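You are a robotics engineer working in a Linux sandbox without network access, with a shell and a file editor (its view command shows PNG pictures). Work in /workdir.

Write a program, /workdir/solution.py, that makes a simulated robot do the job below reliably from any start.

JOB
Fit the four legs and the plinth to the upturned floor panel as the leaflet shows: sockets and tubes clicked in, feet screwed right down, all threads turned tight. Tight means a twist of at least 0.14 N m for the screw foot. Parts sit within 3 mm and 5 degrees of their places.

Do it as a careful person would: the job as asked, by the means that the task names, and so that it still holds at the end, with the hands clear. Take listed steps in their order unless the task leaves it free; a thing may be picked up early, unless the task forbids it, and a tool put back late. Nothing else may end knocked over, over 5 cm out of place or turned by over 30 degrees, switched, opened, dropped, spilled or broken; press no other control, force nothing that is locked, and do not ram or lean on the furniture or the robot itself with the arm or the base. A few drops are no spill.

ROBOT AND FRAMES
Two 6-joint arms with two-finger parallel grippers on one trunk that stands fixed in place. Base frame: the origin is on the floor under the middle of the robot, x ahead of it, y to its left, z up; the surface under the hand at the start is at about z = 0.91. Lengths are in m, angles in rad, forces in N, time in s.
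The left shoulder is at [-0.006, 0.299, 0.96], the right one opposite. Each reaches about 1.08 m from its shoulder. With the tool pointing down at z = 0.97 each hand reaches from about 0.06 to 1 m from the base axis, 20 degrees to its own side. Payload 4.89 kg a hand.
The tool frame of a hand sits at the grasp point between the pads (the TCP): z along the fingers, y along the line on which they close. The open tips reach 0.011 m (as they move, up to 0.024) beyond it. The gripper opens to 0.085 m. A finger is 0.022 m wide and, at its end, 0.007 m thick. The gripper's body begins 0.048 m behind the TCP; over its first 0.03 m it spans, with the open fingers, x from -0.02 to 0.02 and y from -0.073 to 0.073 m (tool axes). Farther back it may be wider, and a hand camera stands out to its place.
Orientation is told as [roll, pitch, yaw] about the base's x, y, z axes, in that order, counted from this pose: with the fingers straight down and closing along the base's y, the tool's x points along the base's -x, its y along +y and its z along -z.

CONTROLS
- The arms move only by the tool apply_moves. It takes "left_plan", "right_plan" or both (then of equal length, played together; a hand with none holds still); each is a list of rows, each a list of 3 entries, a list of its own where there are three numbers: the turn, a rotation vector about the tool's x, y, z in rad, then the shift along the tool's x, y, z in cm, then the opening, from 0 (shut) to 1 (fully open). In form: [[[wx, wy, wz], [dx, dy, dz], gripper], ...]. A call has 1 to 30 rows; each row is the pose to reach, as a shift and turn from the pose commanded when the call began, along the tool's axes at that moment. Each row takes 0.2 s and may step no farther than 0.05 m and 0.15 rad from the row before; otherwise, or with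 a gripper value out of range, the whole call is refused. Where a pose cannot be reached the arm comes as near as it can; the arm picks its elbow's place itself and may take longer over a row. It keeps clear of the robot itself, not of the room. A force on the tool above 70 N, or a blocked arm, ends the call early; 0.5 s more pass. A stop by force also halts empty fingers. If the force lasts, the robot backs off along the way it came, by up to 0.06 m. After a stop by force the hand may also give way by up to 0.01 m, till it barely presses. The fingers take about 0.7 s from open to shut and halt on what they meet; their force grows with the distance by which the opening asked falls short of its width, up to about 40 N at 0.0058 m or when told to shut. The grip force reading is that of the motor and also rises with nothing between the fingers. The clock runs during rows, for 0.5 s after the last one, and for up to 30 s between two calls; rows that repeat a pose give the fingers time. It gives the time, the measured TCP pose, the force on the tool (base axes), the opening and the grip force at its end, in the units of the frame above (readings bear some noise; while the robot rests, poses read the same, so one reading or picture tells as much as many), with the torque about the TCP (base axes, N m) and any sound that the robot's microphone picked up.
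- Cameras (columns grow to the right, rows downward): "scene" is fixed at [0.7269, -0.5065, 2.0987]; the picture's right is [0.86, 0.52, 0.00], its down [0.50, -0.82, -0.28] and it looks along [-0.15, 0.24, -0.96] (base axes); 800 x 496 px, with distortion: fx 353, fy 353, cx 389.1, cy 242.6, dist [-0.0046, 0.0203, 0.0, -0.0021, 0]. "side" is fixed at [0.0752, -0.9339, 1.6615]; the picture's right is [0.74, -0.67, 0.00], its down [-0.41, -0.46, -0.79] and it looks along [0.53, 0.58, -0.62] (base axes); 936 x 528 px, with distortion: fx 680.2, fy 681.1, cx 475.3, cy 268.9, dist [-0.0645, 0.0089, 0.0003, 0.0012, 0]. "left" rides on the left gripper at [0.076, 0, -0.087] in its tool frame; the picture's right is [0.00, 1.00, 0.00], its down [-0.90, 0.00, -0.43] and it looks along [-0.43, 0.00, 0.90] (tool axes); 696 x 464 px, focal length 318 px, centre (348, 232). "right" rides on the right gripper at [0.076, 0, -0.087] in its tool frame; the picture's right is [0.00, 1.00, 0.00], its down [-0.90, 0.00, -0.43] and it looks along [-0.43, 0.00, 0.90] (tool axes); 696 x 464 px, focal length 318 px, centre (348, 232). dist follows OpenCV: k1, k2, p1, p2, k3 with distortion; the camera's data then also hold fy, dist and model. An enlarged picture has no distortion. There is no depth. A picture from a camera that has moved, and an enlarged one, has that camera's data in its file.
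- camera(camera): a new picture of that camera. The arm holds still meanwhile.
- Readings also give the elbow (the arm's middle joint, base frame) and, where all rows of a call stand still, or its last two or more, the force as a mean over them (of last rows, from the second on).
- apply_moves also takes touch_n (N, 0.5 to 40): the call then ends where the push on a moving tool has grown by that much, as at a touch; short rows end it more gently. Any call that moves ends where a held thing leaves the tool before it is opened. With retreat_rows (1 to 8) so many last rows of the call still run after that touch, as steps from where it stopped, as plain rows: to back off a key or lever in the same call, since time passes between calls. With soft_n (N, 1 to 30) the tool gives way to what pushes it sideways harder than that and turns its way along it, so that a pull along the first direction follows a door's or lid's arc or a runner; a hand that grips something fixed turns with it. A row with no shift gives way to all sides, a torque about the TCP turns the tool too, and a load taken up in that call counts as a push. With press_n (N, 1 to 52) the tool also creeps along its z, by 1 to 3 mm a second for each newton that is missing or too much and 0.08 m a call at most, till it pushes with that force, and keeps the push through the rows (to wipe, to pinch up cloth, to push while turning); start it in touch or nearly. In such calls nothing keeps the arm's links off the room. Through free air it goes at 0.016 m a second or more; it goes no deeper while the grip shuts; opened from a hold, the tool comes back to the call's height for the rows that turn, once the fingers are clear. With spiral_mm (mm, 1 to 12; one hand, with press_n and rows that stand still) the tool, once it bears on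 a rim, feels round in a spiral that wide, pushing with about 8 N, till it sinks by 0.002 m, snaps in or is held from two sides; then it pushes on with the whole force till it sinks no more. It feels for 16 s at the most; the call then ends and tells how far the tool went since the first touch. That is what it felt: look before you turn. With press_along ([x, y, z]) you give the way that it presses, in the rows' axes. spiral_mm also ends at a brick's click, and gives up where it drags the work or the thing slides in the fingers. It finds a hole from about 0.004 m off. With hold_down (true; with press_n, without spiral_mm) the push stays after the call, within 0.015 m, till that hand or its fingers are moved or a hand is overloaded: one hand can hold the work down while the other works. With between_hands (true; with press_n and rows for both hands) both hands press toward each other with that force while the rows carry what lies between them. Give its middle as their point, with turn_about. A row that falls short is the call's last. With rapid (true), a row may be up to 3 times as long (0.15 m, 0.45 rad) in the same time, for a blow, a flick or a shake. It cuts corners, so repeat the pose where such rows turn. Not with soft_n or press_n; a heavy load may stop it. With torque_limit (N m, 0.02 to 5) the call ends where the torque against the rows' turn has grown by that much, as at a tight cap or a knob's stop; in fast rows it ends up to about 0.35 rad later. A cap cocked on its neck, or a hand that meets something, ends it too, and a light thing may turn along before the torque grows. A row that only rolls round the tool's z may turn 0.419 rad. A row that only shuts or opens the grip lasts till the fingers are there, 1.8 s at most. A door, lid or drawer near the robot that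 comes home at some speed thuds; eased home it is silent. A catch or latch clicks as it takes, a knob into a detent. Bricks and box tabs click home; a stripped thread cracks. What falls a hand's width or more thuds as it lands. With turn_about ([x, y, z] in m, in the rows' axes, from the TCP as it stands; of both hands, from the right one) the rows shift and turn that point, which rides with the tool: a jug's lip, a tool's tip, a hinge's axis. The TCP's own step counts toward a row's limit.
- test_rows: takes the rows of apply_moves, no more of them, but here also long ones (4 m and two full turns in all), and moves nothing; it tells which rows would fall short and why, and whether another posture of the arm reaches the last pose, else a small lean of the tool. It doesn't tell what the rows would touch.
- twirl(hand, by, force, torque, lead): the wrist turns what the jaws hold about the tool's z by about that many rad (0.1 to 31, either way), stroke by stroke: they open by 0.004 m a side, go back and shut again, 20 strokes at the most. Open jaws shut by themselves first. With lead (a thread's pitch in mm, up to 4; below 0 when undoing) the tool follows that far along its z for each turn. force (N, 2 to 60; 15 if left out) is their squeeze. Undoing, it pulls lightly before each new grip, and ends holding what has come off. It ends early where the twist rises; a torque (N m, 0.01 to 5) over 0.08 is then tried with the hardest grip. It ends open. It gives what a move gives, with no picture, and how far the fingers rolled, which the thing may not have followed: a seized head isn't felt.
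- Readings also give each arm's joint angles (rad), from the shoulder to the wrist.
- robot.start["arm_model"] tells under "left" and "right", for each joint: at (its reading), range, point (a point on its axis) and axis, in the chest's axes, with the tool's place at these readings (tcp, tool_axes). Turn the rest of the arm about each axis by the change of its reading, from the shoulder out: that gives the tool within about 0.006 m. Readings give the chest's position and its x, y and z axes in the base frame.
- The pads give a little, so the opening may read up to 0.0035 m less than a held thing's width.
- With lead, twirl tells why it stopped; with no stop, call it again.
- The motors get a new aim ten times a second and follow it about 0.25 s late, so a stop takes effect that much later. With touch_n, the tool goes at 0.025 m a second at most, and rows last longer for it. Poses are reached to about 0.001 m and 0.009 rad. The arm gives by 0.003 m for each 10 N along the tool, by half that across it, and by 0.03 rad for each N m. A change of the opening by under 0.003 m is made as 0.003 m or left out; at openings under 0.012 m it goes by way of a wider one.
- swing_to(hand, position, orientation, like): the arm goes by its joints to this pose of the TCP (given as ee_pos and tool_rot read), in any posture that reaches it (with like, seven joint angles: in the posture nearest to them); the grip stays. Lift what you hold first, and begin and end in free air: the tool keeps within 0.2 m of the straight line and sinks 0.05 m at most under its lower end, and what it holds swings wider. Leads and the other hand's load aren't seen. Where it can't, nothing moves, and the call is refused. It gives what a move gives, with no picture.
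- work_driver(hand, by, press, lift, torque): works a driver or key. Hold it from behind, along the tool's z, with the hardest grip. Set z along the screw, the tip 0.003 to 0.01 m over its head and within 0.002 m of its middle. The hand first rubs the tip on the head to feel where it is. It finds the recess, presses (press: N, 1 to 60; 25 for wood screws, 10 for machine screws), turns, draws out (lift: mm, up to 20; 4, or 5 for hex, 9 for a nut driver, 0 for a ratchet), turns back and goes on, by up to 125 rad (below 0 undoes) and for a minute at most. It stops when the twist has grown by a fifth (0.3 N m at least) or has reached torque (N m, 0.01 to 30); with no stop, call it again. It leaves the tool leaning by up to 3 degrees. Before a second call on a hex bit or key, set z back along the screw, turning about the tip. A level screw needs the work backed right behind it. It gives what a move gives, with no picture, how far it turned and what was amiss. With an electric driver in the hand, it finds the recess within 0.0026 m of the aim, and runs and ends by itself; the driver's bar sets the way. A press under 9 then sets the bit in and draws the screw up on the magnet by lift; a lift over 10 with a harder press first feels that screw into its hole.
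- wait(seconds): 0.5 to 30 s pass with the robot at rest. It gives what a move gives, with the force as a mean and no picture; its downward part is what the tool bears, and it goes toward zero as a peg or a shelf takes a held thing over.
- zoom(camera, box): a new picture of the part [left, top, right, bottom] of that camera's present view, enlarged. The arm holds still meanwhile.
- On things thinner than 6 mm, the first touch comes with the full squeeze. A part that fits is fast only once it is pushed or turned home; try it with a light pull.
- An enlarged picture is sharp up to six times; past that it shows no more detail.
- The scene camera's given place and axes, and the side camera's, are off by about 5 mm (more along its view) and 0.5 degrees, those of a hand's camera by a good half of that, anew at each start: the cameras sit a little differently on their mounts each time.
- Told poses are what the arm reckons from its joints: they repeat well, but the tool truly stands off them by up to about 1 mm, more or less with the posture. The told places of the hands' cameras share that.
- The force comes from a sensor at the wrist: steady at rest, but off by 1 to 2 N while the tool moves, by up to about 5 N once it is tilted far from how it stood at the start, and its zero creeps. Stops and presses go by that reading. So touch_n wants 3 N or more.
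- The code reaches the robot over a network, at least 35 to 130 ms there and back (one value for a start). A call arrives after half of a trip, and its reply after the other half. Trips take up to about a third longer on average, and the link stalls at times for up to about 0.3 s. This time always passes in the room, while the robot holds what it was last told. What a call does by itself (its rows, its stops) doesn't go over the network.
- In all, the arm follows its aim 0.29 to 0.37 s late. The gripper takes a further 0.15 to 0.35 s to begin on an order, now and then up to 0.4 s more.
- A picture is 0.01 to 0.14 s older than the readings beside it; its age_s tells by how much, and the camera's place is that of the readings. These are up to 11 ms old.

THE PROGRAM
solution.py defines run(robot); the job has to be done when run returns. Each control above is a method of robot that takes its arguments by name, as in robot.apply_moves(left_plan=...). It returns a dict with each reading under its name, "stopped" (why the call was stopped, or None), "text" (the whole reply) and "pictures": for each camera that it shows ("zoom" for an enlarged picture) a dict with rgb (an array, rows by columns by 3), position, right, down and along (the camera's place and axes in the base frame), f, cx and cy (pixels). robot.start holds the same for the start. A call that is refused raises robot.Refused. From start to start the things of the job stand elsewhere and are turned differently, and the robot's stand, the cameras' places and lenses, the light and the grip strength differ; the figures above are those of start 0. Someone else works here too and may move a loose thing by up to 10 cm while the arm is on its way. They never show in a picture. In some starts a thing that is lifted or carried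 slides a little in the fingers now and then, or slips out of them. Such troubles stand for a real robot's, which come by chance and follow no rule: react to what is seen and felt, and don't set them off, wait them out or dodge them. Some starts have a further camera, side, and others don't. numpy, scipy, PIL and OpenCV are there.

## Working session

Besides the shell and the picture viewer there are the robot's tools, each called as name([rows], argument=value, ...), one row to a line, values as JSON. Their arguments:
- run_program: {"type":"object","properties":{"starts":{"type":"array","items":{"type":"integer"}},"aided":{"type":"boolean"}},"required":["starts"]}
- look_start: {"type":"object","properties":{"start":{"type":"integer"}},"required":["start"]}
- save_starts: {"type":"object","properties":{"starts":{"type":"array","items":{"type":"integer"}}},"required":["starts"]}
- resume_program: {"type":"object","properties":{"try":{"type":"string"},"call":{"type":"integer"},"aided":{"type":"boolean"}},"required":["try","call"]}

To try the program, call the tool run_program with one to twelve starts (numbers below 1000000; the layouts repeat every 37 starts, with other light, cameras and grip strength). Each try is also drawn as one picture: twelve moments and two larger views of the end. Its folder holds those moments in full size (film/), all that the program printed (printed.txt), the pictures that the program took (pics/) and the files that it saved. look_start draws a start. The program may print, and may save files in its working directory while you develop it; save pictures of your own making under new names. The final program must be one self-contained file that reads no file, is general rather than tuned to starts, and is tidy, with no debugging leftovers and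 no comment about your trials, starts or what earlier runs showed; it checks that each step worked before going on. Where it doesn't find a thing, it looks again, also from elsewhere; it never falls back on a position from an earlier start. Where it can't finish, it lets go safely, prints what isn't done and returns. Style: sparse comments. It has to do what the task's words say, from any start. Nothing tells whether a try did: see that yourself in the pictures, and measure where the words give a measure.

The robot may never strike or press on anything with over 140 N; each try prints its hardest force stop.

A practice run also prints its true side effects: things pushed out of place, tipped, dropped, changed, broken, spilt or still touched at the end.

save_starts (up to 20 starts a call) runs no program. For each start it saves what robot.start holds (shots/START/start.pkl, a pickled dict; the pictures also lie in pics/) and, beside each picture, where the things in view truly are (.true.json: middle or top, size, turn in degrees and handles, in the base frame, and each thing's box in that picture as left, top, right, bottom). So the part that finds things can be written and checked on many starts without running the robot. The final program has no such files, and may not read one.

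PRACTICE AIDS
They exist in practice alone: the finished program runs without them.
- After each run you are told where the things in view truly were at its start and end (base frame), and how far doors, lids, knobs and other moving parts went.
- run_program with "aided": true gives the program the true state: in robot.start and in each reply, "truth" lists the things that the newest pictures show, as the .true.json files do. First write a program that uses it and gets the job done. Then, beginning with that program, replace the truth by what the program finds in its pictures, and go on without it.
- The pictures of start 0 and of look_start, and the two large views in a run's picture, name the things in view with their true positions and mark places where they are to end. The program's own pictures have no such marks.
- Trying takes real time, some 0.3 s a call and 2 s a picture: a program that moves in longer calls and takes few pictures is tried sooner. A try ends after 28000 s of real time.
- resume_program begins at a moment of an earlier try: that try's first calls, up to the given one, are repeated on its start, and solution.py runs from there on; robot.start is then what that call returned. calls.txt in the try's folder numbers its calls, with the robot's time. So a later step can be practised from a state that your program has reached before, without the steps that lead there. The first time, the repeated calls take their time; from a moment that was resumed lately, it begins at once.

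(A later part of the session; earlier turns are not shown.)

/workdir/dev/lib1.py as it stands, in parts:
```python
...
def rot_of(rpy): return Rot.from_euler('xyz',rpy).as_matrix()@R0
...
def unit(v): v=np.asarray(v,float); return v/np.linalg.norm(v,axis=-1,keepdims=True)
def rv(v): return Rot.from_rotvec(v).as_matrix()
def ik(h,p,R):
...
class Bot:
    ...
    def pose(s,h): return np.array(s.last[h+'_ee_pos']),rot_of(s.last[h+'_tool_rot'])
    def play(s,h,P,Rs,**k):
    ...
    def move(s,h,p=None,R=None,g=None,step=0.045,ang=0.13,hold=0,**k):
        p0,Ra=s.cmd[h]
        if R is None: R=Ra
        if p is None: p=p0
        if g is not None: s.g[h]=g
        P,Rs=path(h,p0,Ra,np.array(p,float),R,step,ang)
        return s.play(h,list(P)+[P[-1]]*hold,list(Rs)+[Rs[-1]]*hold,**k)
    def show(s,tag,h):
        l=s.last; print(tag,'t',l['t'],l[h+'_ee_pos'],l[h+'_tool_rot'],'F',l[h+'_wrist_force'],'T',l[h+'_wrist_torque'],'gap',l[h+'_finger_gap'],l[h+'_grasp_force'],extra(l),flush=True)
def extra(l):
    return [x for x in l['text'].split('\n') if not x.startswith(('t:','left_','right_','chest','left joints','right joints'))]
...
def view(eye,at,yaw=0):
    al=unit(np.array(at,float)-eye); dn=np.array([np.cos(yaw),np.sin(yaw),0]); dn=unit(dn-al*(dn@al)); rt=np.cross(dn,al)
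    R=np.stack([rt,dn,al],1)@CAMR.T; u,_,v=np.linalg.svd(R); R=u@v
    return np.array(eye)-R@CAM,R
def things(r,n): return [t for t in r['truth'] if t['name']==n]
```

```bash
cd /workdir; cat runs/009*/printed.txt | head -24 | cut -c1-300
```

```text
left joints allow a turn about the tool's z of: [3.316, -2.618]
back t 92.9 [0.5334, 0.1275, 1.0993] [0.003, -0.002, 2.387] F [-0.2, -0.2, 0.1] T [0.03, -0.03, 0.01] gap 0.0641 0.1 []
[0.309, 0.12, 0.0, 1.553, 1.67, 1.569, 2.698]
shut t 94.8 [0.5334, 0.1276, 1.0998] [-0.002, 0.002, 2.386] F [0.1, 0.8, 0.3] T [-0.1, -0.03, 0.0] gap 0.0485 38.5 []
turn t 96.8 [0.5338, 0.1276, 1.0984] [0.002, -0.002, -0.316] F [0.4, 0.1, 2.4] T [0.01, -0.04, 0.04] gap 0.0485 37.5 []
turn t 98.8 [0.5334, 0.1276, 1.0973] [0.0, 0.0, -3.018] F [-0.5, 0.5, 2.8] T [0.0, -0.05, 0.04] gap 0.0485 38.8 []
   truth [0.534, 0.127, 1.068] 178.0 0 panel [0.638, -0.004, 0.928] -91.0
back t 104.5 [0.5333, 0.1276, 1.0972] [-0.002, -0.003, 2.389] F [-0.5, 0.5, 0.0] T [-0.06, -0.07, 0.01] gap 0.0617 0.0 []
shut t 106.5 [0.5334, 0.1277, 1.0975] [-0.002, -0.002, 2.388] F [-0.2, 0.4, 2.6] T [-0.02, -0.02, 0.02] gap 0.0487 39.0 []
turn t 108.6 [0.5337, 0.1274, 1.096] [0.002, -0.005, -0.314] F [1.8, 0.9, 2.5] T [-0.02, -0.14, 0.04] gap 0.0487 39.0 []
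turn t 110.6 [0.5336, 0.1274, 1.0947] [0.0, -0.002, -3.014] F [-0.2, 0.7, 3.3] T [-0.04, -0.06, 0.03] gap 0.0487 38.4 []
   truth [0.534, 0.127, 1.066] -131.0 0 panel [0.638, -0.004, 0.928] -91.0
back t 116.1 [0.5336, 0.1276, 1.0939] [0.0, 0.0, 2.393] F [-0.1, 0.0, -0.4] T [-0.01, -0.01, -0.01] gap 0.0612 0.1 []
shut t 117.9 [0.5333, 0.1278, 1.094] [0.002, 0.0, 2.391] F [-0.6, 0.1, 0.1] T [0.01, -0.1, 0.01] gap 0.0487 38.5 []
turn t 120.0 [0.534, 0.1276, 1.0927] [0.002, 0.0, -0.316] F [0.9, 0.4, -0.1] T [0.06, -0.13, 0.03] gap 0.0487 38.5 []
turn t 122.0 [0.5334, 0.1274, 1.0916] [0.0, 0.0, -3.012] F [-0.6, 0.2, 0.0] T [0.04, -0.05, 0.03] gap 0.0487 38.7 []
   truth [0.534, 0.127, 1.063] -81.0 0 panel [0.638, -0.004, 0.928] -91.0
back t 127.6 [0.5334, 0.1276, 1.0916] [0.0, -0.002, 2.391] F [-0.5, 0.1, -0.1] T [0.0, -0.06, 0.0] gap 0.0612 0.0 []
twirl t 146.1 [0.5338, 0.1279, 1.0916] [0.0, -0.002, -1.227] F [-0.5, 0.2, 0.0] T [-0.03, -0.07, -0.01] gap 0.0701 0.1 ['fingers rolled: 2.409', 'strokes: 3', 'stopped: the twist at the wrist rose to the torque asked for']
   truth [0.534, 0.128, 1.062] 130.0 0 panel [0.638, -0.004, 0.928] -91.0
twirl t 159.3 [0.5339, 0.1279, 1.0921] [-0.002, -0.002, -1.295] F [-0.4, 0.0, -0.3] T [0.01, -0.04, 0.0] gap 0.0713 0.1 ['fingers rolled: 0.017', 'strokes: 2', 'stopped: the twist at the wrist rose to the torque asked for']
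   truth [0.534, 0.128, 1.062] 125.0 0 panel [0.638, -0.004, 0.928] -91.0
shut t 161.5 [0.5341, 0.1279, 1.092] [-0.002, -0.002, -1.295] F [-0.2, 0.0, -0.1] T [0.0, -0.03, 0.0] gap 0.0487 38.6 []
turn t 162.4 [0.5341, 0.1279, 1.092] [-0.002, -0.002, -1.332] F [-0.3, 0.2, 0.1] T [-0.03, -0.03, 0.07] gap 0.0487 38.2 []
```

```bash
cd /workdir; tail -14 runs/009_start6/calls.txt | head -3; tail -4 runs/009_start6/calls.txt; cat >> dev/lib1.py <<'E'
def frame(z,y):
    z=unit(z); y=unit(np.array(y,float)-z*(z@y)); return np.stack([np.cross(y,z),y,z],1)
E
cat > dev/e7.py <<'E'
def run(robot):
    b=Bot(robot); h='left'; o='right'; H=np.array([0.534,0.128,0.937])
    def tr():
        r=robot.camera(camera='side')
        print('   truth',[(t['centre'],t['yaw']) for t in r['truth'] if np.linalg.norm(np.array(t['centre'])[:2]-H[:2])<0.02 or 'panel' in t['name']])
    def spin(a,dz,**k):
        p,R=b.cmd[h]; n=int(np.ceil(abs(a)/k.pop('rate',0.4))); t=np.arange(1,n+1)/n
        b.play(h,[p+R[:,2]*dz*x for x in t],[R@rv(EZ*a*x) for x in t],**k)
    b.g[h]=0
    for f in (15,30):
        b.move(h,hold=4,press_n=f); b.show('press',h)
        spin(0.15,0,rate=0.02,press_n=f); b.show('turn',h)
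    b.move(h,b.pose(h)[0]+[0,0,0.008]); b.move(h,g=0.75); b.cmd[h]=b.pose(h); b.move(h,[H[0],H[1],1.092],rot_of([0,0,0.9])); tr()
    d=unit([0.35,1,0]); a=np.radians(60); z=d*np.sin(a)-EZ*np.cos(a); R=frame(z,np.cross(EZ,d)); G=H+[0,0,0.068]
    print(R,ik(o,G,R))
    b.move(o,G-0.12*z+[0,0,0.05],R,g=0.6); b.move(o,G-0.08*z); b.move(o,G,touch_n=8); b.show('at',o); b.move(o,g=0); b.show('hold',o)
    robot.camera(camera=o)
    b.move(h,g=0)
    for i in range(24):
        spin(0.04,0); print(b.last[h+'_tool_rot'][2],b.last[h+'_wrist_torque'][2],b.last[o+'_wrist_torque'][2],extra(b.last))
        if i%8==7: tr()
E
cat dev/lib1.py dev/e7.py > solution.py
```

```text
71 162.4 s apply_moves
72 163.2 s apply_moves
73 164.1 s apply_moves
81 170.2 s camera
82 171.6 s apply_moves
83 173.1 s apply_moves
84 173.1 s camera
```

resume_program(try="009_start6", call=81, aided=true)

```text
start 6: the program ran to its end; ended at 220 s after 41 calls; force stops 0; side effects: legs tube is still touched; legs foot is still touched; picture: runs/010_start6/film.png
truly, at the start (base frame, m): unit floor panel middle [0.639, 0.0, 0.928], turned -90.0 degrees; plinth board middle [0.933, 0.015, 0.991], turned 86.0 degrees; leg socket middle [0.542, 0.26, 0.947], turned -90.0 degrees; leg socket middle [0.519, 0.418, 0.932], turned 24.0 degrees; leg socket middle [0.582, -0.246, 0.941], turned -60.0 degrees; leg socket middle [0.512, -0.413, 0.932], turned -39.0 degrees; leg tube middle [0.62, 0.26, 0.976], turned -120.0 degrees; leg tube middle [0.615, 0.337, 0.935], turned 21.0 degrees; leg tube middle [0.685, -0.346, 0.935], turned 63.0 degrees; leg tube middle [0.648, -0.408, 0.934], turned -90.0 degrees; screw foot middle [0.83, 0.289, 0.929], turned -94.0 degrees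; screw foot middle [0.724, 0.361, 0.945], turned 127.0 degrees; screw foot middle [0.804, -0.315, 0.944], turned -5.0 degrees; screw foot middle [0.73, -0.414, 0.935], turned 28.0 degrees; leg parts board middle [0.639, 0.0, 0.925], turned -90.0 degrees
truly, at the end (base frame, m): unit floor panel middle [0.638, -0.004, 0.928], turned -91.0 degrees; plinth board middle [0.933, 0.015, 0.991], turned 86.0 degrees; leg socket middle [0.534, 0.128, 0.948], turned -108.0 degrees; leg socket middle [0.519, 0.418, 0.932], turned 24.0 degrees; leg socket middle [0.582, -0.246, 0.941], turned -60.0 degrees; leg socket middle [0.512, -0.413, 0.932], turned -39.0 degrees; leg tube middle [0.534, 0.128, 1.0], turned 144.0 degrees; leg tube middle [0.615, 0.337, 0.935], turned 171.0 degrees; leg tube middle [0.685, -0.346, 0.935], turned -90.0 degrees; leg tube middle [0.648, -0.409, 0.933], turned -90.0 degrees; screw foot middle [0.83, 0.289, 0.929], turned -94.0 degrees; screw foot middle [0.534, 0.128, 1.062], turned 32.0 degrees; screw foot middle [0.804, -0.315, 0.944], turned -5.0 degrees; screw foot middle [0.73, -0.414, 0.935], turned 28.0 degrees; leg parts board middle [0.639, 0.0, 0.925], turned -90.0 degrees; plinth stand middle [0.929, 0.005, 0.929], turned -92.0 degrees
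press t 171.8 [0.5341, 0.1277, 1.0919] [0.0, -0.002, -1.688] F [-1.0, 1.1, 14.8] T [-0.01, 0.09, 0.06] gap 0.0487 38.6 []
turn t 174.1 [0.5341, 0.1276, 1.0919] [0.0, 0.0, -1.836] F [-1.6, 1.0, 15.5] T [0.02, 0.14, 0.06] gap 0.0487 38.4 []
press t 175.7 [0.5342, 0.1275, 1.0917] [0.003, 0.0, -1.836] F [-2.7, 1.8, 29.0] T [0.06, 0.18, 0.06] gap 0.0487 38.1 []
turn t 178.0 [0.5344, 0.1277, 1.0915] [0.007, -0.002, -1.986] F [-3.2, 2.2, 29.7] T [0.11, 0.06, 0.08] gap 0.0487 39.0 []
   truth [([0.638, -0.004, 0.928], -91.0), ([0.534, 0.128, 0.948], -99.0), ([0.534, 0.128, 1.0], -168.0), ([0.534, 0.128, 1.062], 85.0)]
[[-1.65175212e-01 -9.43858356e-01  2.86091860e-01]
 [-4.71929178e-01  3.30350425e-01  8.17405314e-01]
 [-8.66025404e-01 -1.00818415e-17 -5.00000000e-01]] (array([ 0.46017708,  0.46989572,  1.93649859,  3.29801242,  0.92063043,
       -0.45454702]), np.float64(0.46382641839234645))
at t 195.0 [0.5344, 0.1279, 1.0053] [-0.004, -1.045, 1.237] F [1.7, 0.0, -0.1] T [0.12, 0.01, 0.17] gap 0.0511 0.0 []
hold t 196.8 [0.5345, 0.1278, 1.0053] [-0.002, -1.045, 1.236] F [2.2, 0.0, 0.2] T [0.14, 0.02, 0.15] gap 0.0312 38.6 []
0.862 0.25 -0.06 []
0.826 0.23 -0.07 []
0.792 0.66 -0.46 []
0.763 0.85 -0.61 []
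0.728 0.99 -0.77 []
0.686 1.12 -0.88 []
0.649 1.09 -0.85 []
0.607 1.03 -0.8 []
   truth [([0.638, -0.004, 0.928], -91.0), ([0.534, 0.128, 0.948], -101.0), ([0.534, 0.128, 1.0], -179.0), ([0.534, 0.128, 1.062], 69.0)]
0.563 0.97 -0.72 []
0.527 0.94 -0.7 []
0.48 0.89 -0.61 []
0.44 0.82 -0.58 []
0.401 0.78 -0.53 []
0.358 0.72 -0.44 []
0.311 0.6 -0.36 []
0.276 0.69 -0.48 []
   truth [([0.638, -0.004, 0.928], -91.0), ([0.534, 0.128, 0.948], -105.0), ([0.534, 0.128, 1.0], 162.0), ([0.534, 0.128, 1.062], 50.0)]
0.243 0.81 -0.57 []
0.206 0.98 -0.75 []
0.169 1.09 -0.87 []
0.131 1.09 -0.84 []
0.091 1.04 -0.85 []
0.044 1.0 -0.76 []
0.007 0.95 -0.72 []
-0.04 0.89 -0.67 []
   truth [([0.638, -0.004, 0.928], -91.0), ([0.534, 0.128, 0.948], -108.0), ([0.534, 0.128, 1.0], 144.0), ([0.534, 0.128, 1.062], 32.0)]
```

```bash
cd /workdir; cat runs/010*/printed.txt | head -14 | cut -c1-300
```

```text
press t 171.8 [0.5341, 0.1277, 1.0919] [0.0, -0.002, -1.688] F [-1.0, 1.1, 14.8] T [-0.01, 0.09, 0.06] gap 0.0487 38.6 []
turn t 174.1 [0.5341, 0.1276, 1.0919] [0.0, 0.0, -1.836] F [-1.6, 1.0, 15.5] T [0.02, 0.14, 0.06] gap 0.0487 38.4 []
press t 175.7 [0.5342, 0.1275, 1.0917] [0.003, 0.0, -1.836] F [-2.7, 1.8, 29.0] T [0.06, 0.18, 0.06] gap 0.0487 38.1 []
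turn t 178.0 [0.5344, 0.1277, 1.0915] [0.007, -0.002, -1.986] F [-3.2, 2.2, 29.7] T [0.11, 0.06, 0.08] gap 0.0487 39.0 []
   truth [([0.638, -0.004, 0.928], -91.0), ([0.534, 0.128, 0.948], -99.0), ([0.534, 0.128, 1.0], -168.0), ([0.534, 0.128, 1.062], 85.0)]
[[-1.65175212e-01 -9.43858356e-01  2.86091860e-01]
 [-4.71929178e-01  3.30350425e-01  8.17405314e-01]
 [-8.66025404e-01 -1.00818415e-17 -5.00000000e-01]] (array([ 0.46017708,  0.46989572,  1.93649859,  3.29801242,  0.92063043,
       -0.45454702]), np.float64(0.46382641839234645))
at t 195.0 [0.5344, 0.1279, 1.0053] [-0.004, -1.045, 1.237] F [1.7, 0.0, -0.1] T [0.12, 0.01, 0.17] gap 0.0511 0.0 []
hold t 196.8 [0.5345, 0.1278, 1.0053] [-0.002, -1.045, 1.236] F [2.2, 0.0, 0.2] T [0.14, 0.02, 0.15] gap 0.0312 38.6 []
0.862 0.25 -0.06 []
0.826 0.23 -0.07 []
0.792 0.66 -0.46 []
```

```bash
cd /workdir
cat > dev/e8.py <<'E'
def run(robot):
    b=Bot(robot); h='right'; o='left'
    pl=things(robot.start,'plinth board')[0]; pa=things(robot.start,'unit floor panel')[0]
    def tr():
        r=robot.camera(camera='scene')
        print('   truth',[(t['name'],t['centre'],t['yaw'],t['tilt'],t['size']) for t in r['truth'] if 'plinth' in t['name']])
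    y=np.radians(pl['yaw']); L=np.array([np.cos(y),np.sin(y),0]); N=np.cross(EZ,L); T=0.016
    c=np.array(pl['centre'])+(0.0415-T/2)*N; c[2]=pl['foot_top_z'][1]
    if N[0]<0: N=-N; L=-L
    b.move(o,[0.45,0.5,1.22],g=1)
    best=None
    for cost in range(0,120,2):
      for mu in (0,-10,10,-20,20):
        lam=cost-abs(mu)*0.7
        if lam<0 or best is not None: continue
        l,m=np.radians([lam,mu]); yy=np.cos(l)*N+np.sin(l)*EZ; z=np.cos(m)*(np.sin(l)*N-np.cos(l)*EZ)+np.sin(m)*L
        d=max(T*np.tan(l/2)*1.3,0.008); tip=c-N*T/2-d*EZ; far=c+N*T/2; g=(far-tip)@yy
        p=tip+yy*g/2-z*(0.024+0.011*abs(np.tan(m)))
        R=frame(z,-yy)
        if ik(h,p,R)[1]<0.812 and ik(h,p+0.03*EZ,R)[1]<0.815: best=(lam,mu,p,R,g,z)
    lam,mu,p,R,g,z=best; print(lam,mu,p,g,ik(h,p,R))
    b.move(h,p-0.1*z+0.03*EZ,R,g=0.5); b.move(h,p-0.04*z); b.move(h,p,touch_n=5); b.show('at',h)
    b.move(h,g=0); b.show('shut',h); tr(); robot.camera(camera='side')
    b.move(h,p+0.012*EZ,step=0.004); b.show('up',h)
    b.move(h,p+0.03*EZ,step=0.004); b.show('up',h); tr()
    b.move(h,p+0.04*EZ-0.1*N,step=0.02); b.show('up',h); tr()
    b.move(h,[pa['centre'][0],p[1],p[2]+0.13],step=0.03); b.show('up',h); tr()
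    pv,Rv=view([pa['centre'][0]-0.12,c[1]+0.33,1.28],[pa['centre'][0],c[1]+0.08,1.12],-1.2)
    b.move(o,pv,Rv); robot.camera(camera=o); robot.camera(camera='side'); robot.camera(camera=h)
    b.show('end',h)
E
cat dev/lib1.py dev/e8.py > solution.py
```

```text
(no output)
```

run_program(starts=[2,11,9], aided=true)

```text
start 2: the program ran to its end; ended at 21 s after 18 calls; force stops 0; side effects: none; picture: runs/011_start2/film.png
truly, at the start (base frame, m): unit floor panel middle [0.739, -0.05, 0.928], turned -90.0 degrees; plinth board middle [0.967, -0.037, 0.991], turned -90.0 degrees; leg socket middle [0.708, 0.21, 0.941], turned 66.0 degrees; leg socket middle [0.59, 0.312, 0.941], turned -36.0 degrees; leg socket middle [0.59, -0.286, 0.941], turned 174.0 degrees; leg socket middle [0.591, -0.458, 0.931], turned 63.0 degrees; leg tube middle [0.812, 0.195, 0.976], turned -152.0 degrees; leg tube middle [0.792, 0.274, 0.935], turned -35.0 degrees; leg tube middle [0.784, -0.299, 0.935], turned 27.0 degrees; leg tube middle [0.762, -0.434, 0.935], turned 56.0 degrees; screw foot middle [0.919, 0.228, 0.935], turned 133.0 degrees; screw foot middle [0.799, 0.364, 0.935], turned -92.0 degrees; screw foot middle [0.862, -0.31, 0.945], turned -90.0 degrees; screw foot middle [0.84, -0.475, 0.929], turned 170.0 degrees; leg parts board middle [0.739, -0.05, 0.925], turned -90.0 degrees
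truly, at the end (base frame, m): unit floor panel middle [0.739, -0.05, 0.928], turned -90.0 degrees; plinth board middle [0.967, -0.037, 0.991], turned -90.0 degrees; leg socket middle [0.708, 0.21, 0.941], turned 66.0 degrees; leg socket middle [0.59, 0.312, 0.941], turned -36.0 degrees; leg socket middle [0.59, -0.286, 0.941], turned 174.0 degrees; leg socket middle [0.591, -0.458, 0.931], turned 63.0 degrees; leg tube middle [0.812, 0.195, 0.976], turned -152.0 degrees; leg tube middle [0.792, 0.274, 0.935], turned -35.0 degrees; leg tube middle [0.784, -0.299, 0.935], turned 27.0 degrees; leg tube middle [0.762, -0.434, 0.935], turned 56.0 degrees; screw foot middle [0.919, 0.228, 0.935], turned 133.0 degrees; screw foot middle [0.799, 0.364, 0.935], turned -92.0 degrees; screw foot middle [0.862, -0.31, 0.945], turned -90.0 degrees; screw foot middle [0.84, -0.475, 0.929], turned 170.0 degrees; leg parts board middle [0.739, -0.05, 0.925], turned -90.0 degrees; plinth stand middle [0.981, -0.037, 0.929], turned -90.0 degrees
42.0 0 [ 0.98284802 -0.037       1.07960451] 0.01724336205850919 (array([ 0.30835867,  1.08010471,  0.40370319,  2.19289045,  1.77529661,
       -1.33836871]), np.float64(0.8004398266140859))
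at t 9.1 [0.9824, -0.0378, 1.0796] [-0.733, 0.002, 1.571] F [-3.3, -0.8, 3.6] T [0.08, -0.01, -0.01] gap 0.0425 0.0 []
shut t 10.8 [0.9819, -0.0376, 1.0818] [-0.737, 0.002, 1.571] F [-3.7, -1.2, 7.2] T [0.08, -0.04, -0.02] gap 0.0 36.1 []
   truth [('plinth board', [0.97, -0.037, 0.993], -90.0, 2, [0.4, 0.083, 0.145]), ('plinth stand', [0.981, -0.037, 0.929], -90.0, 0, [0.42, 0.11, 0.039])]
up t 12.5 [0.9826, -0.0374, 1.0915] [-0.733, 0.002, 1.571] F [-3.1, -1.1, 3.3] T [0.13, -0.02, 0.01] gap 0.0 35.7 []
up t 14.2 [0.9828, -0.0378, 1.1094] [-0.733, 0.002, 1.571] F [-2.7, -0.7, 3.1] T [0.1, 0.02, -0.04] gap 0.0 36.3 []
   truth [('plinth board', [0.967, -0.037, 0.991], -90.0, 0, [0.4, 0.083, 0.145]), ('plinth stand', [0.981, -0.037, 0.929], -90.0, 0, [0.42, 0.11, 0.039])]
up t 16.2 [0.8824, -0.0373, 1.1192] [-0.733, 0.002, 1.571] F [-3.0, -0.8, 3.6] T [0.12, 0.04, -0.03] gap 0.0 36.3 []
   truth [('plinth board', [0.967, -0.037, 0.991], -90.0, 0, [0.4, 0.083, 0.145]), ('plinth stand', [0.981, -0.037, 0.929], -90.0, 0, [0.42, 0.11, 0.039])]
up t 18.3 [0.7391, -0.0376, 1.2088] [-0.733, 0.002, 1.571] F [-2.9, -0.7, 3.5] T [0.1, 0.04, -0.03] gap 0.0 35.3 []
   truth [('plinth board', [0.967, -0.037, 0.991], -90.0, 0, [0.4, 0.083, 0.145]), ('plinth stand', [0.981, -0.037, 0.929], -90.0, 0, [0.42, 0.11, 0.039])]
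end t 21.3 [0.7393, -0.0375, 1.2089] [-0.733, 0.002, 1.571] F [-2.7, -0.5, 3.1] T [0.07, 0.02, -0.05] gap 0.0 35.5 []

start 11: the program ran to its end; ended at 23 s after 18 calls; force stops 0; side effects: none; picture: runs/011_start11/film.png
truly, at the start (base frame, m): unit floor panel middle [0.794, -0.053, 0.928], turned -90.0 degrees; plinth board middle [1.02, -0.05, 0.991], turned -90.0 degrees; leg socket middle [0.746, 0.186, 0.941], turned -99.0 degrees; leg socket middle [0.619, 0.33, 0.932], turned -58.0 degrees; leg socket middle [0.654, -0.315, 0.941], turned -43.0 degrees; leg socket middle [0.637, -0.42, 0.94], turned 146.0 degrees; leg tube middle [0.83, 0.228, 0.935], turned 36.0 degrees; leg tube middle [0.806, 0.335, 0.935], turned -51.0 degrees; leg tube middle [0.795, -0.279, 0.935], turned -5.0 degrees; leg tube middle [0.846, -0.384, 0.935], turned 14.0 degrees; screw foot middle [1.029, 0.227, 0.935], turned -13.0 degrees; screw foot middle [0.934, 0.36, 0.935], turned -179.0 degrees; screw foot middle [0.916, -0.313, 0.945], turned -90.0 degrees; screw foot middle [0.884, -0.465, 0.935], turned 61.0 degrees; leg parts board middle [0.794, -0.053, 0.925], turned -90.0 degrees
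truly, at the end (base frame, m): unit floor panel middle [0.794, -0.053, 0.928], turned -90.0 degrees; plinth board middle [1.021, -0.05, 0.991], turned -90.0 degrees; leg socket middle [0.746, 0.186, 0.941], turned -99.0 degrees; leg socket middle [0.619, 0.33, 0.932], turned -58.0 degrees; leg socket middle [0.654, -0.315, 0.941], turned -43.0 degrees; leg socket middle [0.637, -0.42, 0.94], turned 146.0 degrees; leg tube middle [0.83, 0.228, 0.935], turned 36.0 degrees; leg tube middle [0.806, 0.335, 0.935], turned -51.0 degrees; leg tube middle [0.795, -0.279, 0.935], turned -5.0 degrees; leg tube middle [0.846, -0.384, 0.935], turned 14.0 degrees; screw foot middle [1.029, 0.227, 0.935], turned -13.0 degrees; screw foot middle [0.934, 0.36, 0.935], turned -179.0 degrees; screw foot middle [0.916, -0.313, 0.945], turned -90.0 degrees; screw foot middle [0.884, -0.465, 0.935], turned 61.0 degrees; leg parts board middle [0.794, -0.053, 0.925], turned -90.0 degrees; plinth stand middle [1.034, -0.05, 0.929], turned -90.0 degrees
56.0 0 [ 1.03066823 -0.05        1.07387044] 0.018115874063340368 (array([ 0.29042106,  1.18824749,  0.36015206,  2.50579761,  1.81048439,
       -1.40520002]), np.float64(0.8038109039876706))
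at t 10.2 [1.0307, -0.0497, 1.0729] [-0.976, -0.002, 1.571] F [-1.7, -1.1, 0.8] T [0.11, -0.02, 0.09] gap 0.0433 0.2 []
shut t 11.9 [1.0298, -0.0496, 1.0768] [-0.982, -0.002, 1.571] F [-1.6, -1.6, 5.4] T [0.11, -0.09, 0.12] gap 0.0 28.1 []
   truth [('plinth board', [1.022, -0.05, 0.993], -90.0, 2, [0.4, 0.083, 0.145]), ('plinth stand', [1.034, -0.05, 0.929], -90.0, 0, [0.42, 0.11, 0.039])]
up t 13.6 [1.0309, -0.0498, 1.0851] [-0.977, -0.002, 1.571] F [-0.8, -1.0, -0.1] T [0.11, -0.06, 0.07] gap 0.0 28.0 []
up t 15.4 [1.0308, -0.0498, 1.1031] [-0.977, -0.002, 1.571] F [-1.0, -1.0, 0.4] T [0.1, -0.02, 0.06] gap 0.0 28.1 []
   truth [('plinth board', [1.021, -0.05, 0.991], -90.0, 0, [0.4, 0.083, 0.145]), ('plinth stand', [1.034, -0.05, 0.929], -90.0, 0, [0.42, 0.11, 0.039])]
up t 17.4 [0.9303, -0.0505, 1.1133] [-0.977, -0.003, 1.571] F [-0.6, -1.1, 0.7] T [0.13, 0.07, 0.07] gap 0.0 27.7 []
   truth [('plinth board', [1.021, -0.05, 0.991], -90.0, 0, [0.4, 0.083, 0.145]), ('plinth stand', [1.034, -0.05, 0.929], -90.0, 0, [0.42, 0.11, 0.039])]
up t 19.4 [0.7942, -0.0498, 1.2029] [-0.977, -0.002, 1.571] F [-0.9, -0.7, 0.1] T [0.1, -0.04, 0.03] gap 0.0 28.2 []
   truth [('plinth board', [1.021, -0.05, 0.991], -90.0, 0, [0.4, 0.083, 0.145]), ('plinth stand', [1.034, -0.05, 0.929], -90.0, 0, [0.42, 0.11, 0.039])]
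end t 22.6 [0.7939, -0.0499, 1.2034] [-0.977, -0.002, 1.569] F [-1.2, -0.9, 0.2] T [0.11, -0.05, 0.04] gap 0.0 27.4 []

start 9: the program ran to its end; ended at 23 s after 18 calls; force stops 0; side effects: none; picture: runs/011_start9/film.png
truly, at the start (base frame, m): unit floor panel middle [0.639, -0.1, 0.928], turned -90.0 degrees; plinth board middle [0.889, -0.06, 0.991], turned -88.0 degrees; leg socket middle [0.481, 0.179, 0.94], turned -41.0 degrees; leg socket middle [0.507, 0.315, 0.931], turned -44.0 degrees; leg socket middle [0.475, -0.36, 0.94], turned -136.0 degrees; leg socket middle [0.533, -0.514, 0.931], turned -128.0 degrees; leg tube middle [0.605, 0.166, 0.935], turned 56.0 degrees; leg tube middle [0.7, 0.241, 0.935], turned -51.0 degrees; leg tube middle [0.608, -0.423, 0.976], turned -48.0 degrees; leg tube middle [0.643, -0.503, 0.934], turned -90.0 degrees; screw foot middle [0.676, 0.13, 0.944], turned -44.0 degrees; screw foot middle [0.629, 0.242, 0.944], turned 98.0 degrees; screw foot middle [0.761, -0.36, 0.945], turned -90.0 degrees; screw foot middle [0.681, -0.414, 0.944], turned 108.0 degrees; leg parts board middle [0.639, -0.1, 0.925], turned -90.0 degrees
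truly, at the end (base frame, m): unit floor panel middle [0.639, -0.1, 0.928], turned -90.0 degrees; plinth board middle [0.889, -0.06, 0.991], turned -88.0 degrees; leg socket middle [0.481, 0.179, 0.94], turned -41.0 degrees; leg socket middle [0.475, -0.36, 0.94], turned -136.0 degrees; leg socket middle [0.533, -0.514, 0.931], turned -128.0 degrees; leg tube middle [0.605, 0.166, 0.935], turned 56.0 degrees; leg tube middle [0.7, 0.241, 0.935], turned -51.0 degrees; leg tube middle [0.608, -0.423, 0.976], turned -48.0 degrees; leg tube middle [0.643, -0.503, 0.934], turned -90.0 degrees; screw foot middle [0.676, 0.13, 0.944], turned -44.0 degrees; screw foot middle [0.629, 0.242, 0.944], turned 98.0 degrees; screw foot middle [0.761, -0.36, 0.945], turned -90.0 degrees; screw foot middle [0.681, -0.414, 0.944], turned 108.0 degrees; leg parts board middle [0.639, -0.1, 0.925], turned -90.0 degrees; plinth stand middle [0.902, -0.059, 0.929], turned -88.0 degrees
22.0 0 [ 0.91376102 -0.05913533  1.08159237] 0.017831794420395886 (array([ 0.27863781,  0.98509523,  0.39439653,  1.75315625,  1.66132195,
       -1.34418906]), np.float64(0.8011920959410616))
at t 10.1 [0.9036, -0.0644, 1.0814] [-0.384, -0.01, 1.578] F [-0.5, -0.1, 1.0] T [0.01, -0.04, -0.01] gap 0.0424 0.0 []
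shut t 12.0 [0.9032, -0.0647, 1.0869] [-0.391, -0.009, 1.578] F [-0.5, -1.0, 7.7] T [0.01, -0.16, 0.03] gap 0.0 31.5 []
   truth [('plinth board', [0.887, -0.06, 0.991], -88.0, 2, [0.4, 0.083, 0.145]), ('plinth stand', [0.902, -0.059, 0.929], -88.0, 0, [0.42, 0.11, 0.039])]
up t 13.7 [0.9033, -0.0647, 1.0937] [-0.384, -0.011, 1.578] F [-0.2, 0.4, -0.2] T [-0.05, -0.07, -0.04] gap 0.0 31.4 []
up t 15.4 [0.9031, -0.0648, 1.1112] [-0.384, -0.011, 1.578] F [-0.5, -0.1, -0.2] T [0.02, -0.11, -0.02] gap 0.0 31.3 []
   truth [('plinth board', [0.889, -0.06, 0.991], -88.0, 0, [0.4, 0.083, 0.145]), ('plinth stand', [0.902, -0.059, 0.929], -88.0, 0, [0.42, 0.11, 0.039])]
up t 17.4 [0.8028, -0.0662, 1.1214] [-0.386, -0.011, 1.577] F [-0.5, 0.0, 0.5] T [0.0, -0.06, -0.01] gap 0.0 31.2 []
   truth [('plinth board', [0.889, -0.06, 0.991], -88.0, 0, [0.4, 0.083, 0.145]), ('plinth stand', [0.902, -0.059, 0.929], -88.0, 0, [0.42, 0.11, 0.039])]
up t 19.6 [0.6289, -0.0589, 1.2123] [-0.386, -0.011, 1.577] F [0.3, -0.4, 0.7] T [0.05, 0.05, 0.0] gap 0.0 31.0 []
   truth [('plinth board', [0.889, -0.06, 0.991], -88.0, 0, [0.4, 0.083, 0.145]), ('plinth stand', [0.902, -0.059, 0.929], -88.0, 0, [0.42, 0.11, 0.039])]
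end t 22.8 [0.6291, -0.0589, 1.2124] [-0.384, -0.011, 1.578] F [0.7, 0.0, 0.8] T [-0.01, 0.11, -0.03] gap 0.0 31.2 []
```

```bash
cd /workdir; ls; cat dev/lib1.py; cat dev/e8.py; ls runs/011_start2 runs/011_start2/pics
```

```text
dev
dump.py
mont.py
pics
runs
shots
solution.py
start0
import numpy as np, pickle, os, cv2, time
from scipy.spatial.transform import Rotation as Rot
R0=np.diag([-1.,1,-1]); EZ=np.array([0,0,1.])
def rot_of(rpy): return Rot.from_euler('xyz',rpy).as_matrix()@R0
def rpy_of(R): return Rot.from_matrix(R@R0.T).as_euler('xyz')
def unit(v): v=np.asarray(v,float); return v/np.linalg.norm(v,axis=-1,keepdims=True)
def rv(v): return Rot.from_rotvec(v).as_matrix()
def ik(h,p,R):
    m=np.array([1,1 if h=='right' else -1,1.])
    p=p*m; z=R[...,2]*m; x=R[...,0]*m
    W=p-0.242*z-np.array([0.06,-0.42,0.96])
    r=np.hypot(W[...,0],W[...,1])
    q0=np.arctan2(W[...,1],W[...,0])-np.arcsin(0.134/r)
    a=np.stack([np.cos(q0),np.sin(q0),0*q0],-1); n=np.stack([-np.sin(q0),np.cos(q0),0*q0],-1)
    q5=np.arccos((z*n).sum(-1)); phi=np.arctan2(-(z*a).sum(-1),-z[...,2])
    d=np.cos(phi)[...,None]*a-np.sin(phi)[...,None]*EZ
    W1=W-0.1*d; u=(W1*a).sum(-1); v=W1[...,2]; D=np.hypot(u,v)
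    q3=np.arccos(np.clip((D*D-.425**2-.392**2)/(2*.425*.392),-1,1))
    q1=np.arctan2(u,v)-np.arctan2(.392*np.sin(q3),.425+.392*np.cos(q3))
    q6=np.arctan2(-(np.cross(z,d)*x).sum(-1),-(d*x).sum(-1))
    return np.stack([q0,q1,q3,q1+q3-phi,q5,q6],-1),D
def path(h,p0,Ra,p1,Rb,step=0.045,ang=0.13):
    sg=1 if h=='right' else -1
    qa=ik(h,p0,Ra)[0][5]; qb=ik(h,p1,Rb)[0][5]
    ax=np.cross(Ra[:,2],Rb[:,2]); th=np.arctan2(np.linalg.norm(ax),Ra[:,2]@Rb[:,2]); ax=ax/max(np.linalg.norm(ax),1e-9)
    n=max(1,int(np.ceil(np.linalg.norm(p1-p0)/step)))
    while True:
        t=np.arange(n+1)/n; P=p0+t[:,None]*(p1-p0); Rs=rv(t[:,None]*ax*th)@Ra
        dq=qa+t*(qb-qa)-ik(h,P,Rs)[0][:,5]
        Rs=Rs@rv(sg*dq[:,None]*EZ)
        mx=Rot.from_matrix(Rs[:-1].transpose(0,2,1)@Rs[1:]).magnitude().max()
        if mx<=ang: return P[1:],Rs[1:]
        n=max(n+1,int(n*mx/ang))
class Bot:
    def __init__(s,robot):
        s.r=robot; s.last=robot.start; s.g={h:min(1,s.last[h+'_finger_gap']/0.085) if s.last[h+'_grasp_force']<5 else 0 for h in ('left','right')}
        s.cmd={h:s.pose(h) for h in s.g}; s.n=0
    def pose(s,h): return np.array(s.last[h+'_ee_pos']),rot_of(s.last[h+'_tool_rot'])
    def play(s,h,P,Rs,**k):
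        i=0
        while i<len(P):
            p0,Ra=s.cmd[h]; rows=[]
            while i<len(P) and len(rows)<30:
                w=Rot.from_matrix(Ra.T@Rs[i]).as_rotvec()
                if np.linalg.norm(w)>2.9: break
                rows.append([w.tolist(),(100*Ra.T@(P[i]-p0)).tolist(),float(s.g[h])]); i+=1
            s.last=s.r.apply_moves(**{h+'_plan':rows},**k)
            if s.last['stopped'] or 'press_n' in k or 'soft_n' in k: s.cmd[h]=s.pose(h)
            else: s.cmd[h]=(P[i-1],Rs[i-1])
            if s.last['stopped']: break
        return s.last
    def move(s,h,p=None,R=None,g=None,step=0.045,ang=0.13,hold=0,**k):
        p0,Ra=s.cmd[h]
        if R is None: R=Ra
        if p is None: p=p0
        if g is not None: s.g[h]=g
        P,Rs=path(h,p0,Ra,np.array(p,float),R,step,ang)
        return s.play(h,list(P)+[P[-1]]*hold,list(Rs)+[Rs[-1]]*hold,**k)
    def show(s,tag,h):
        l=s.last; print(tag,'t',l['t'],l[h+'_ee_pos'],l[h+'_tool_rot'],'F',l[h+'_wrist_force'],'T',l[h+'_wrist_torque'],'gap',l[h+'_finger_gap'],l[h+'_grasp_force'],extra(l),flush=True)
def extra(l):
    return [x for x in l['text'].split('\n') if not x.startswith(('t:','left_','right_','chest','left joints','right joints'))]
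def save(name,o): pickle.dump(o,open(name+'.pkl','wb'))
CAM=np.array([0.076,0,-0.087]); CAMR=np.array([[0,-0.9024,-0.4309],[1,0,0],[0,-0.4309,0.9024]])
def view(eye,at,yaw=0):
    al=unit(np.array(at,float)-eye); dn=np.array([np.cos(yaw),np.sin(yaw),0]); dn=unit(dn-al*(dn@al)); rt=np.cross(dn,al)
    R=np.stack([rt,dn,al],1)@CAMR.T; u,_,v=np.linalg.svd(R); R=u@v
    return np.array(eye)-R@CAM,R
def things(r,n): return [t for t in r['truth'] if t['name']==n]
def frame(z,y):
    z=unit(z); y=unit(np.array(y,float)-z*(z@y)); return np.stack([np.cross(y,z),y,z],1)
def run(robot):
    b=Bot(robot); h='right'; o='left'
    pl=things(robot.start,'plinth board')[0]; pa=things(robot.start,'unit floor panel')[0]
    def tr():
        r=robot.camera(camera='scene')
        print('   truth',[(t['name'],t['centre'],t['yaw'],t['tilt'],t['size']) for t in r['truth'] if 'plinth' in t['name']])
    y=np.radians(pl['yaw']); L=np.array([np.cos(y),np.sin(y),0]); N=np.cross(EZ,L); T=0.016
    c=np.array(pl['centre'])+(0.0415-T/2)*N; c[2]=pl['foot_top_z'][1]
    if N[0]<0: N=-N; L=-L
    b.move(o,[0.45,0.5,1.22],g=1)
    best=None
    for cost in range(0,120,2):
      for mu in (0,-10,10,-20,20):
        lam=cost-abs(mu)*0.7
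        if lam<0 or best is not None: continue
        l,m=np.radians([lam,mu]); yy=np.cos(l)*N+np.sin(l)*EZ; z=np.cos(m)*(np.sin(l)*N-np.cos(l)*EZ)+np.sin(m)*L
        d=max(T*np.tan(l/2)*1.3,0.008); tip=c-N*T/2-d*EZ; far=c+N*T/2; g=(far-tip)@yy
        p=tip+yy*g/2-z*(0.024+0.011*abs(np.tan(m)))
        R=frame(z,-yy)
        if ik(h,p,R)[1]<0.812 and ik(h,p+0.03*EZ,R)[1]<0.815: best=(lam,mu,p,R,g,z)
    lam,mu,p,R,g,z=best; print(lam,mu,p,g,ik(h,p,R))
    b.move(h,p-0.1*z+0.03*EZ,R,g=0.5); b.move(h,p-0.04*z); b.move(h,p,touch_n=5); b.show('at',h)
    b.move(h,g=0); b.show('shut',h); tr(); robot.camera(camera='side')
    b.move(h,p+0.012*EZ,step=0.004); b.show('up',h)
    b.move(h,p+0.03*EZ,step=0.004); b.show('up',h); tr()
    b.move(h,p+0.04*EZ-0.1*N,step=0.02); b.show('up',h); tr()
    b.move(h,[pa['centre'][0],p[1],p[2]+0.13],step=0.03); b.show('up',h); tr()
    pv,Rv=view([pa['centre'][0]-0.12,c[1]+0.33,1.28],[pa['centre'][0],c[1]+0.08,1.12],-1.2)
    b.move(o,pv,Rv); robot.camera(camera=o); robot.camera(camera='side'); robot.camera(camera=h)
    b.show('end',h)
runs/011_start2:
calls.txt
film
film.png
pics
printed.txt
solution.py

runs/011_start2/pics:
000_left.json
000_left.png
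000_right.json
000_right.png
000_scene.json
000_scene.png
000_side.json
000_side.png
008_scene.json
008_scene.png
009_side.json
009_side.png
012_scene.json
012_scene.png
014_scene.json
014_scene.png
016_scene.json
016_scene.png
018_left.json
018_left.png
019_side.json
019_side.png
020_right.json
020_right.png
```

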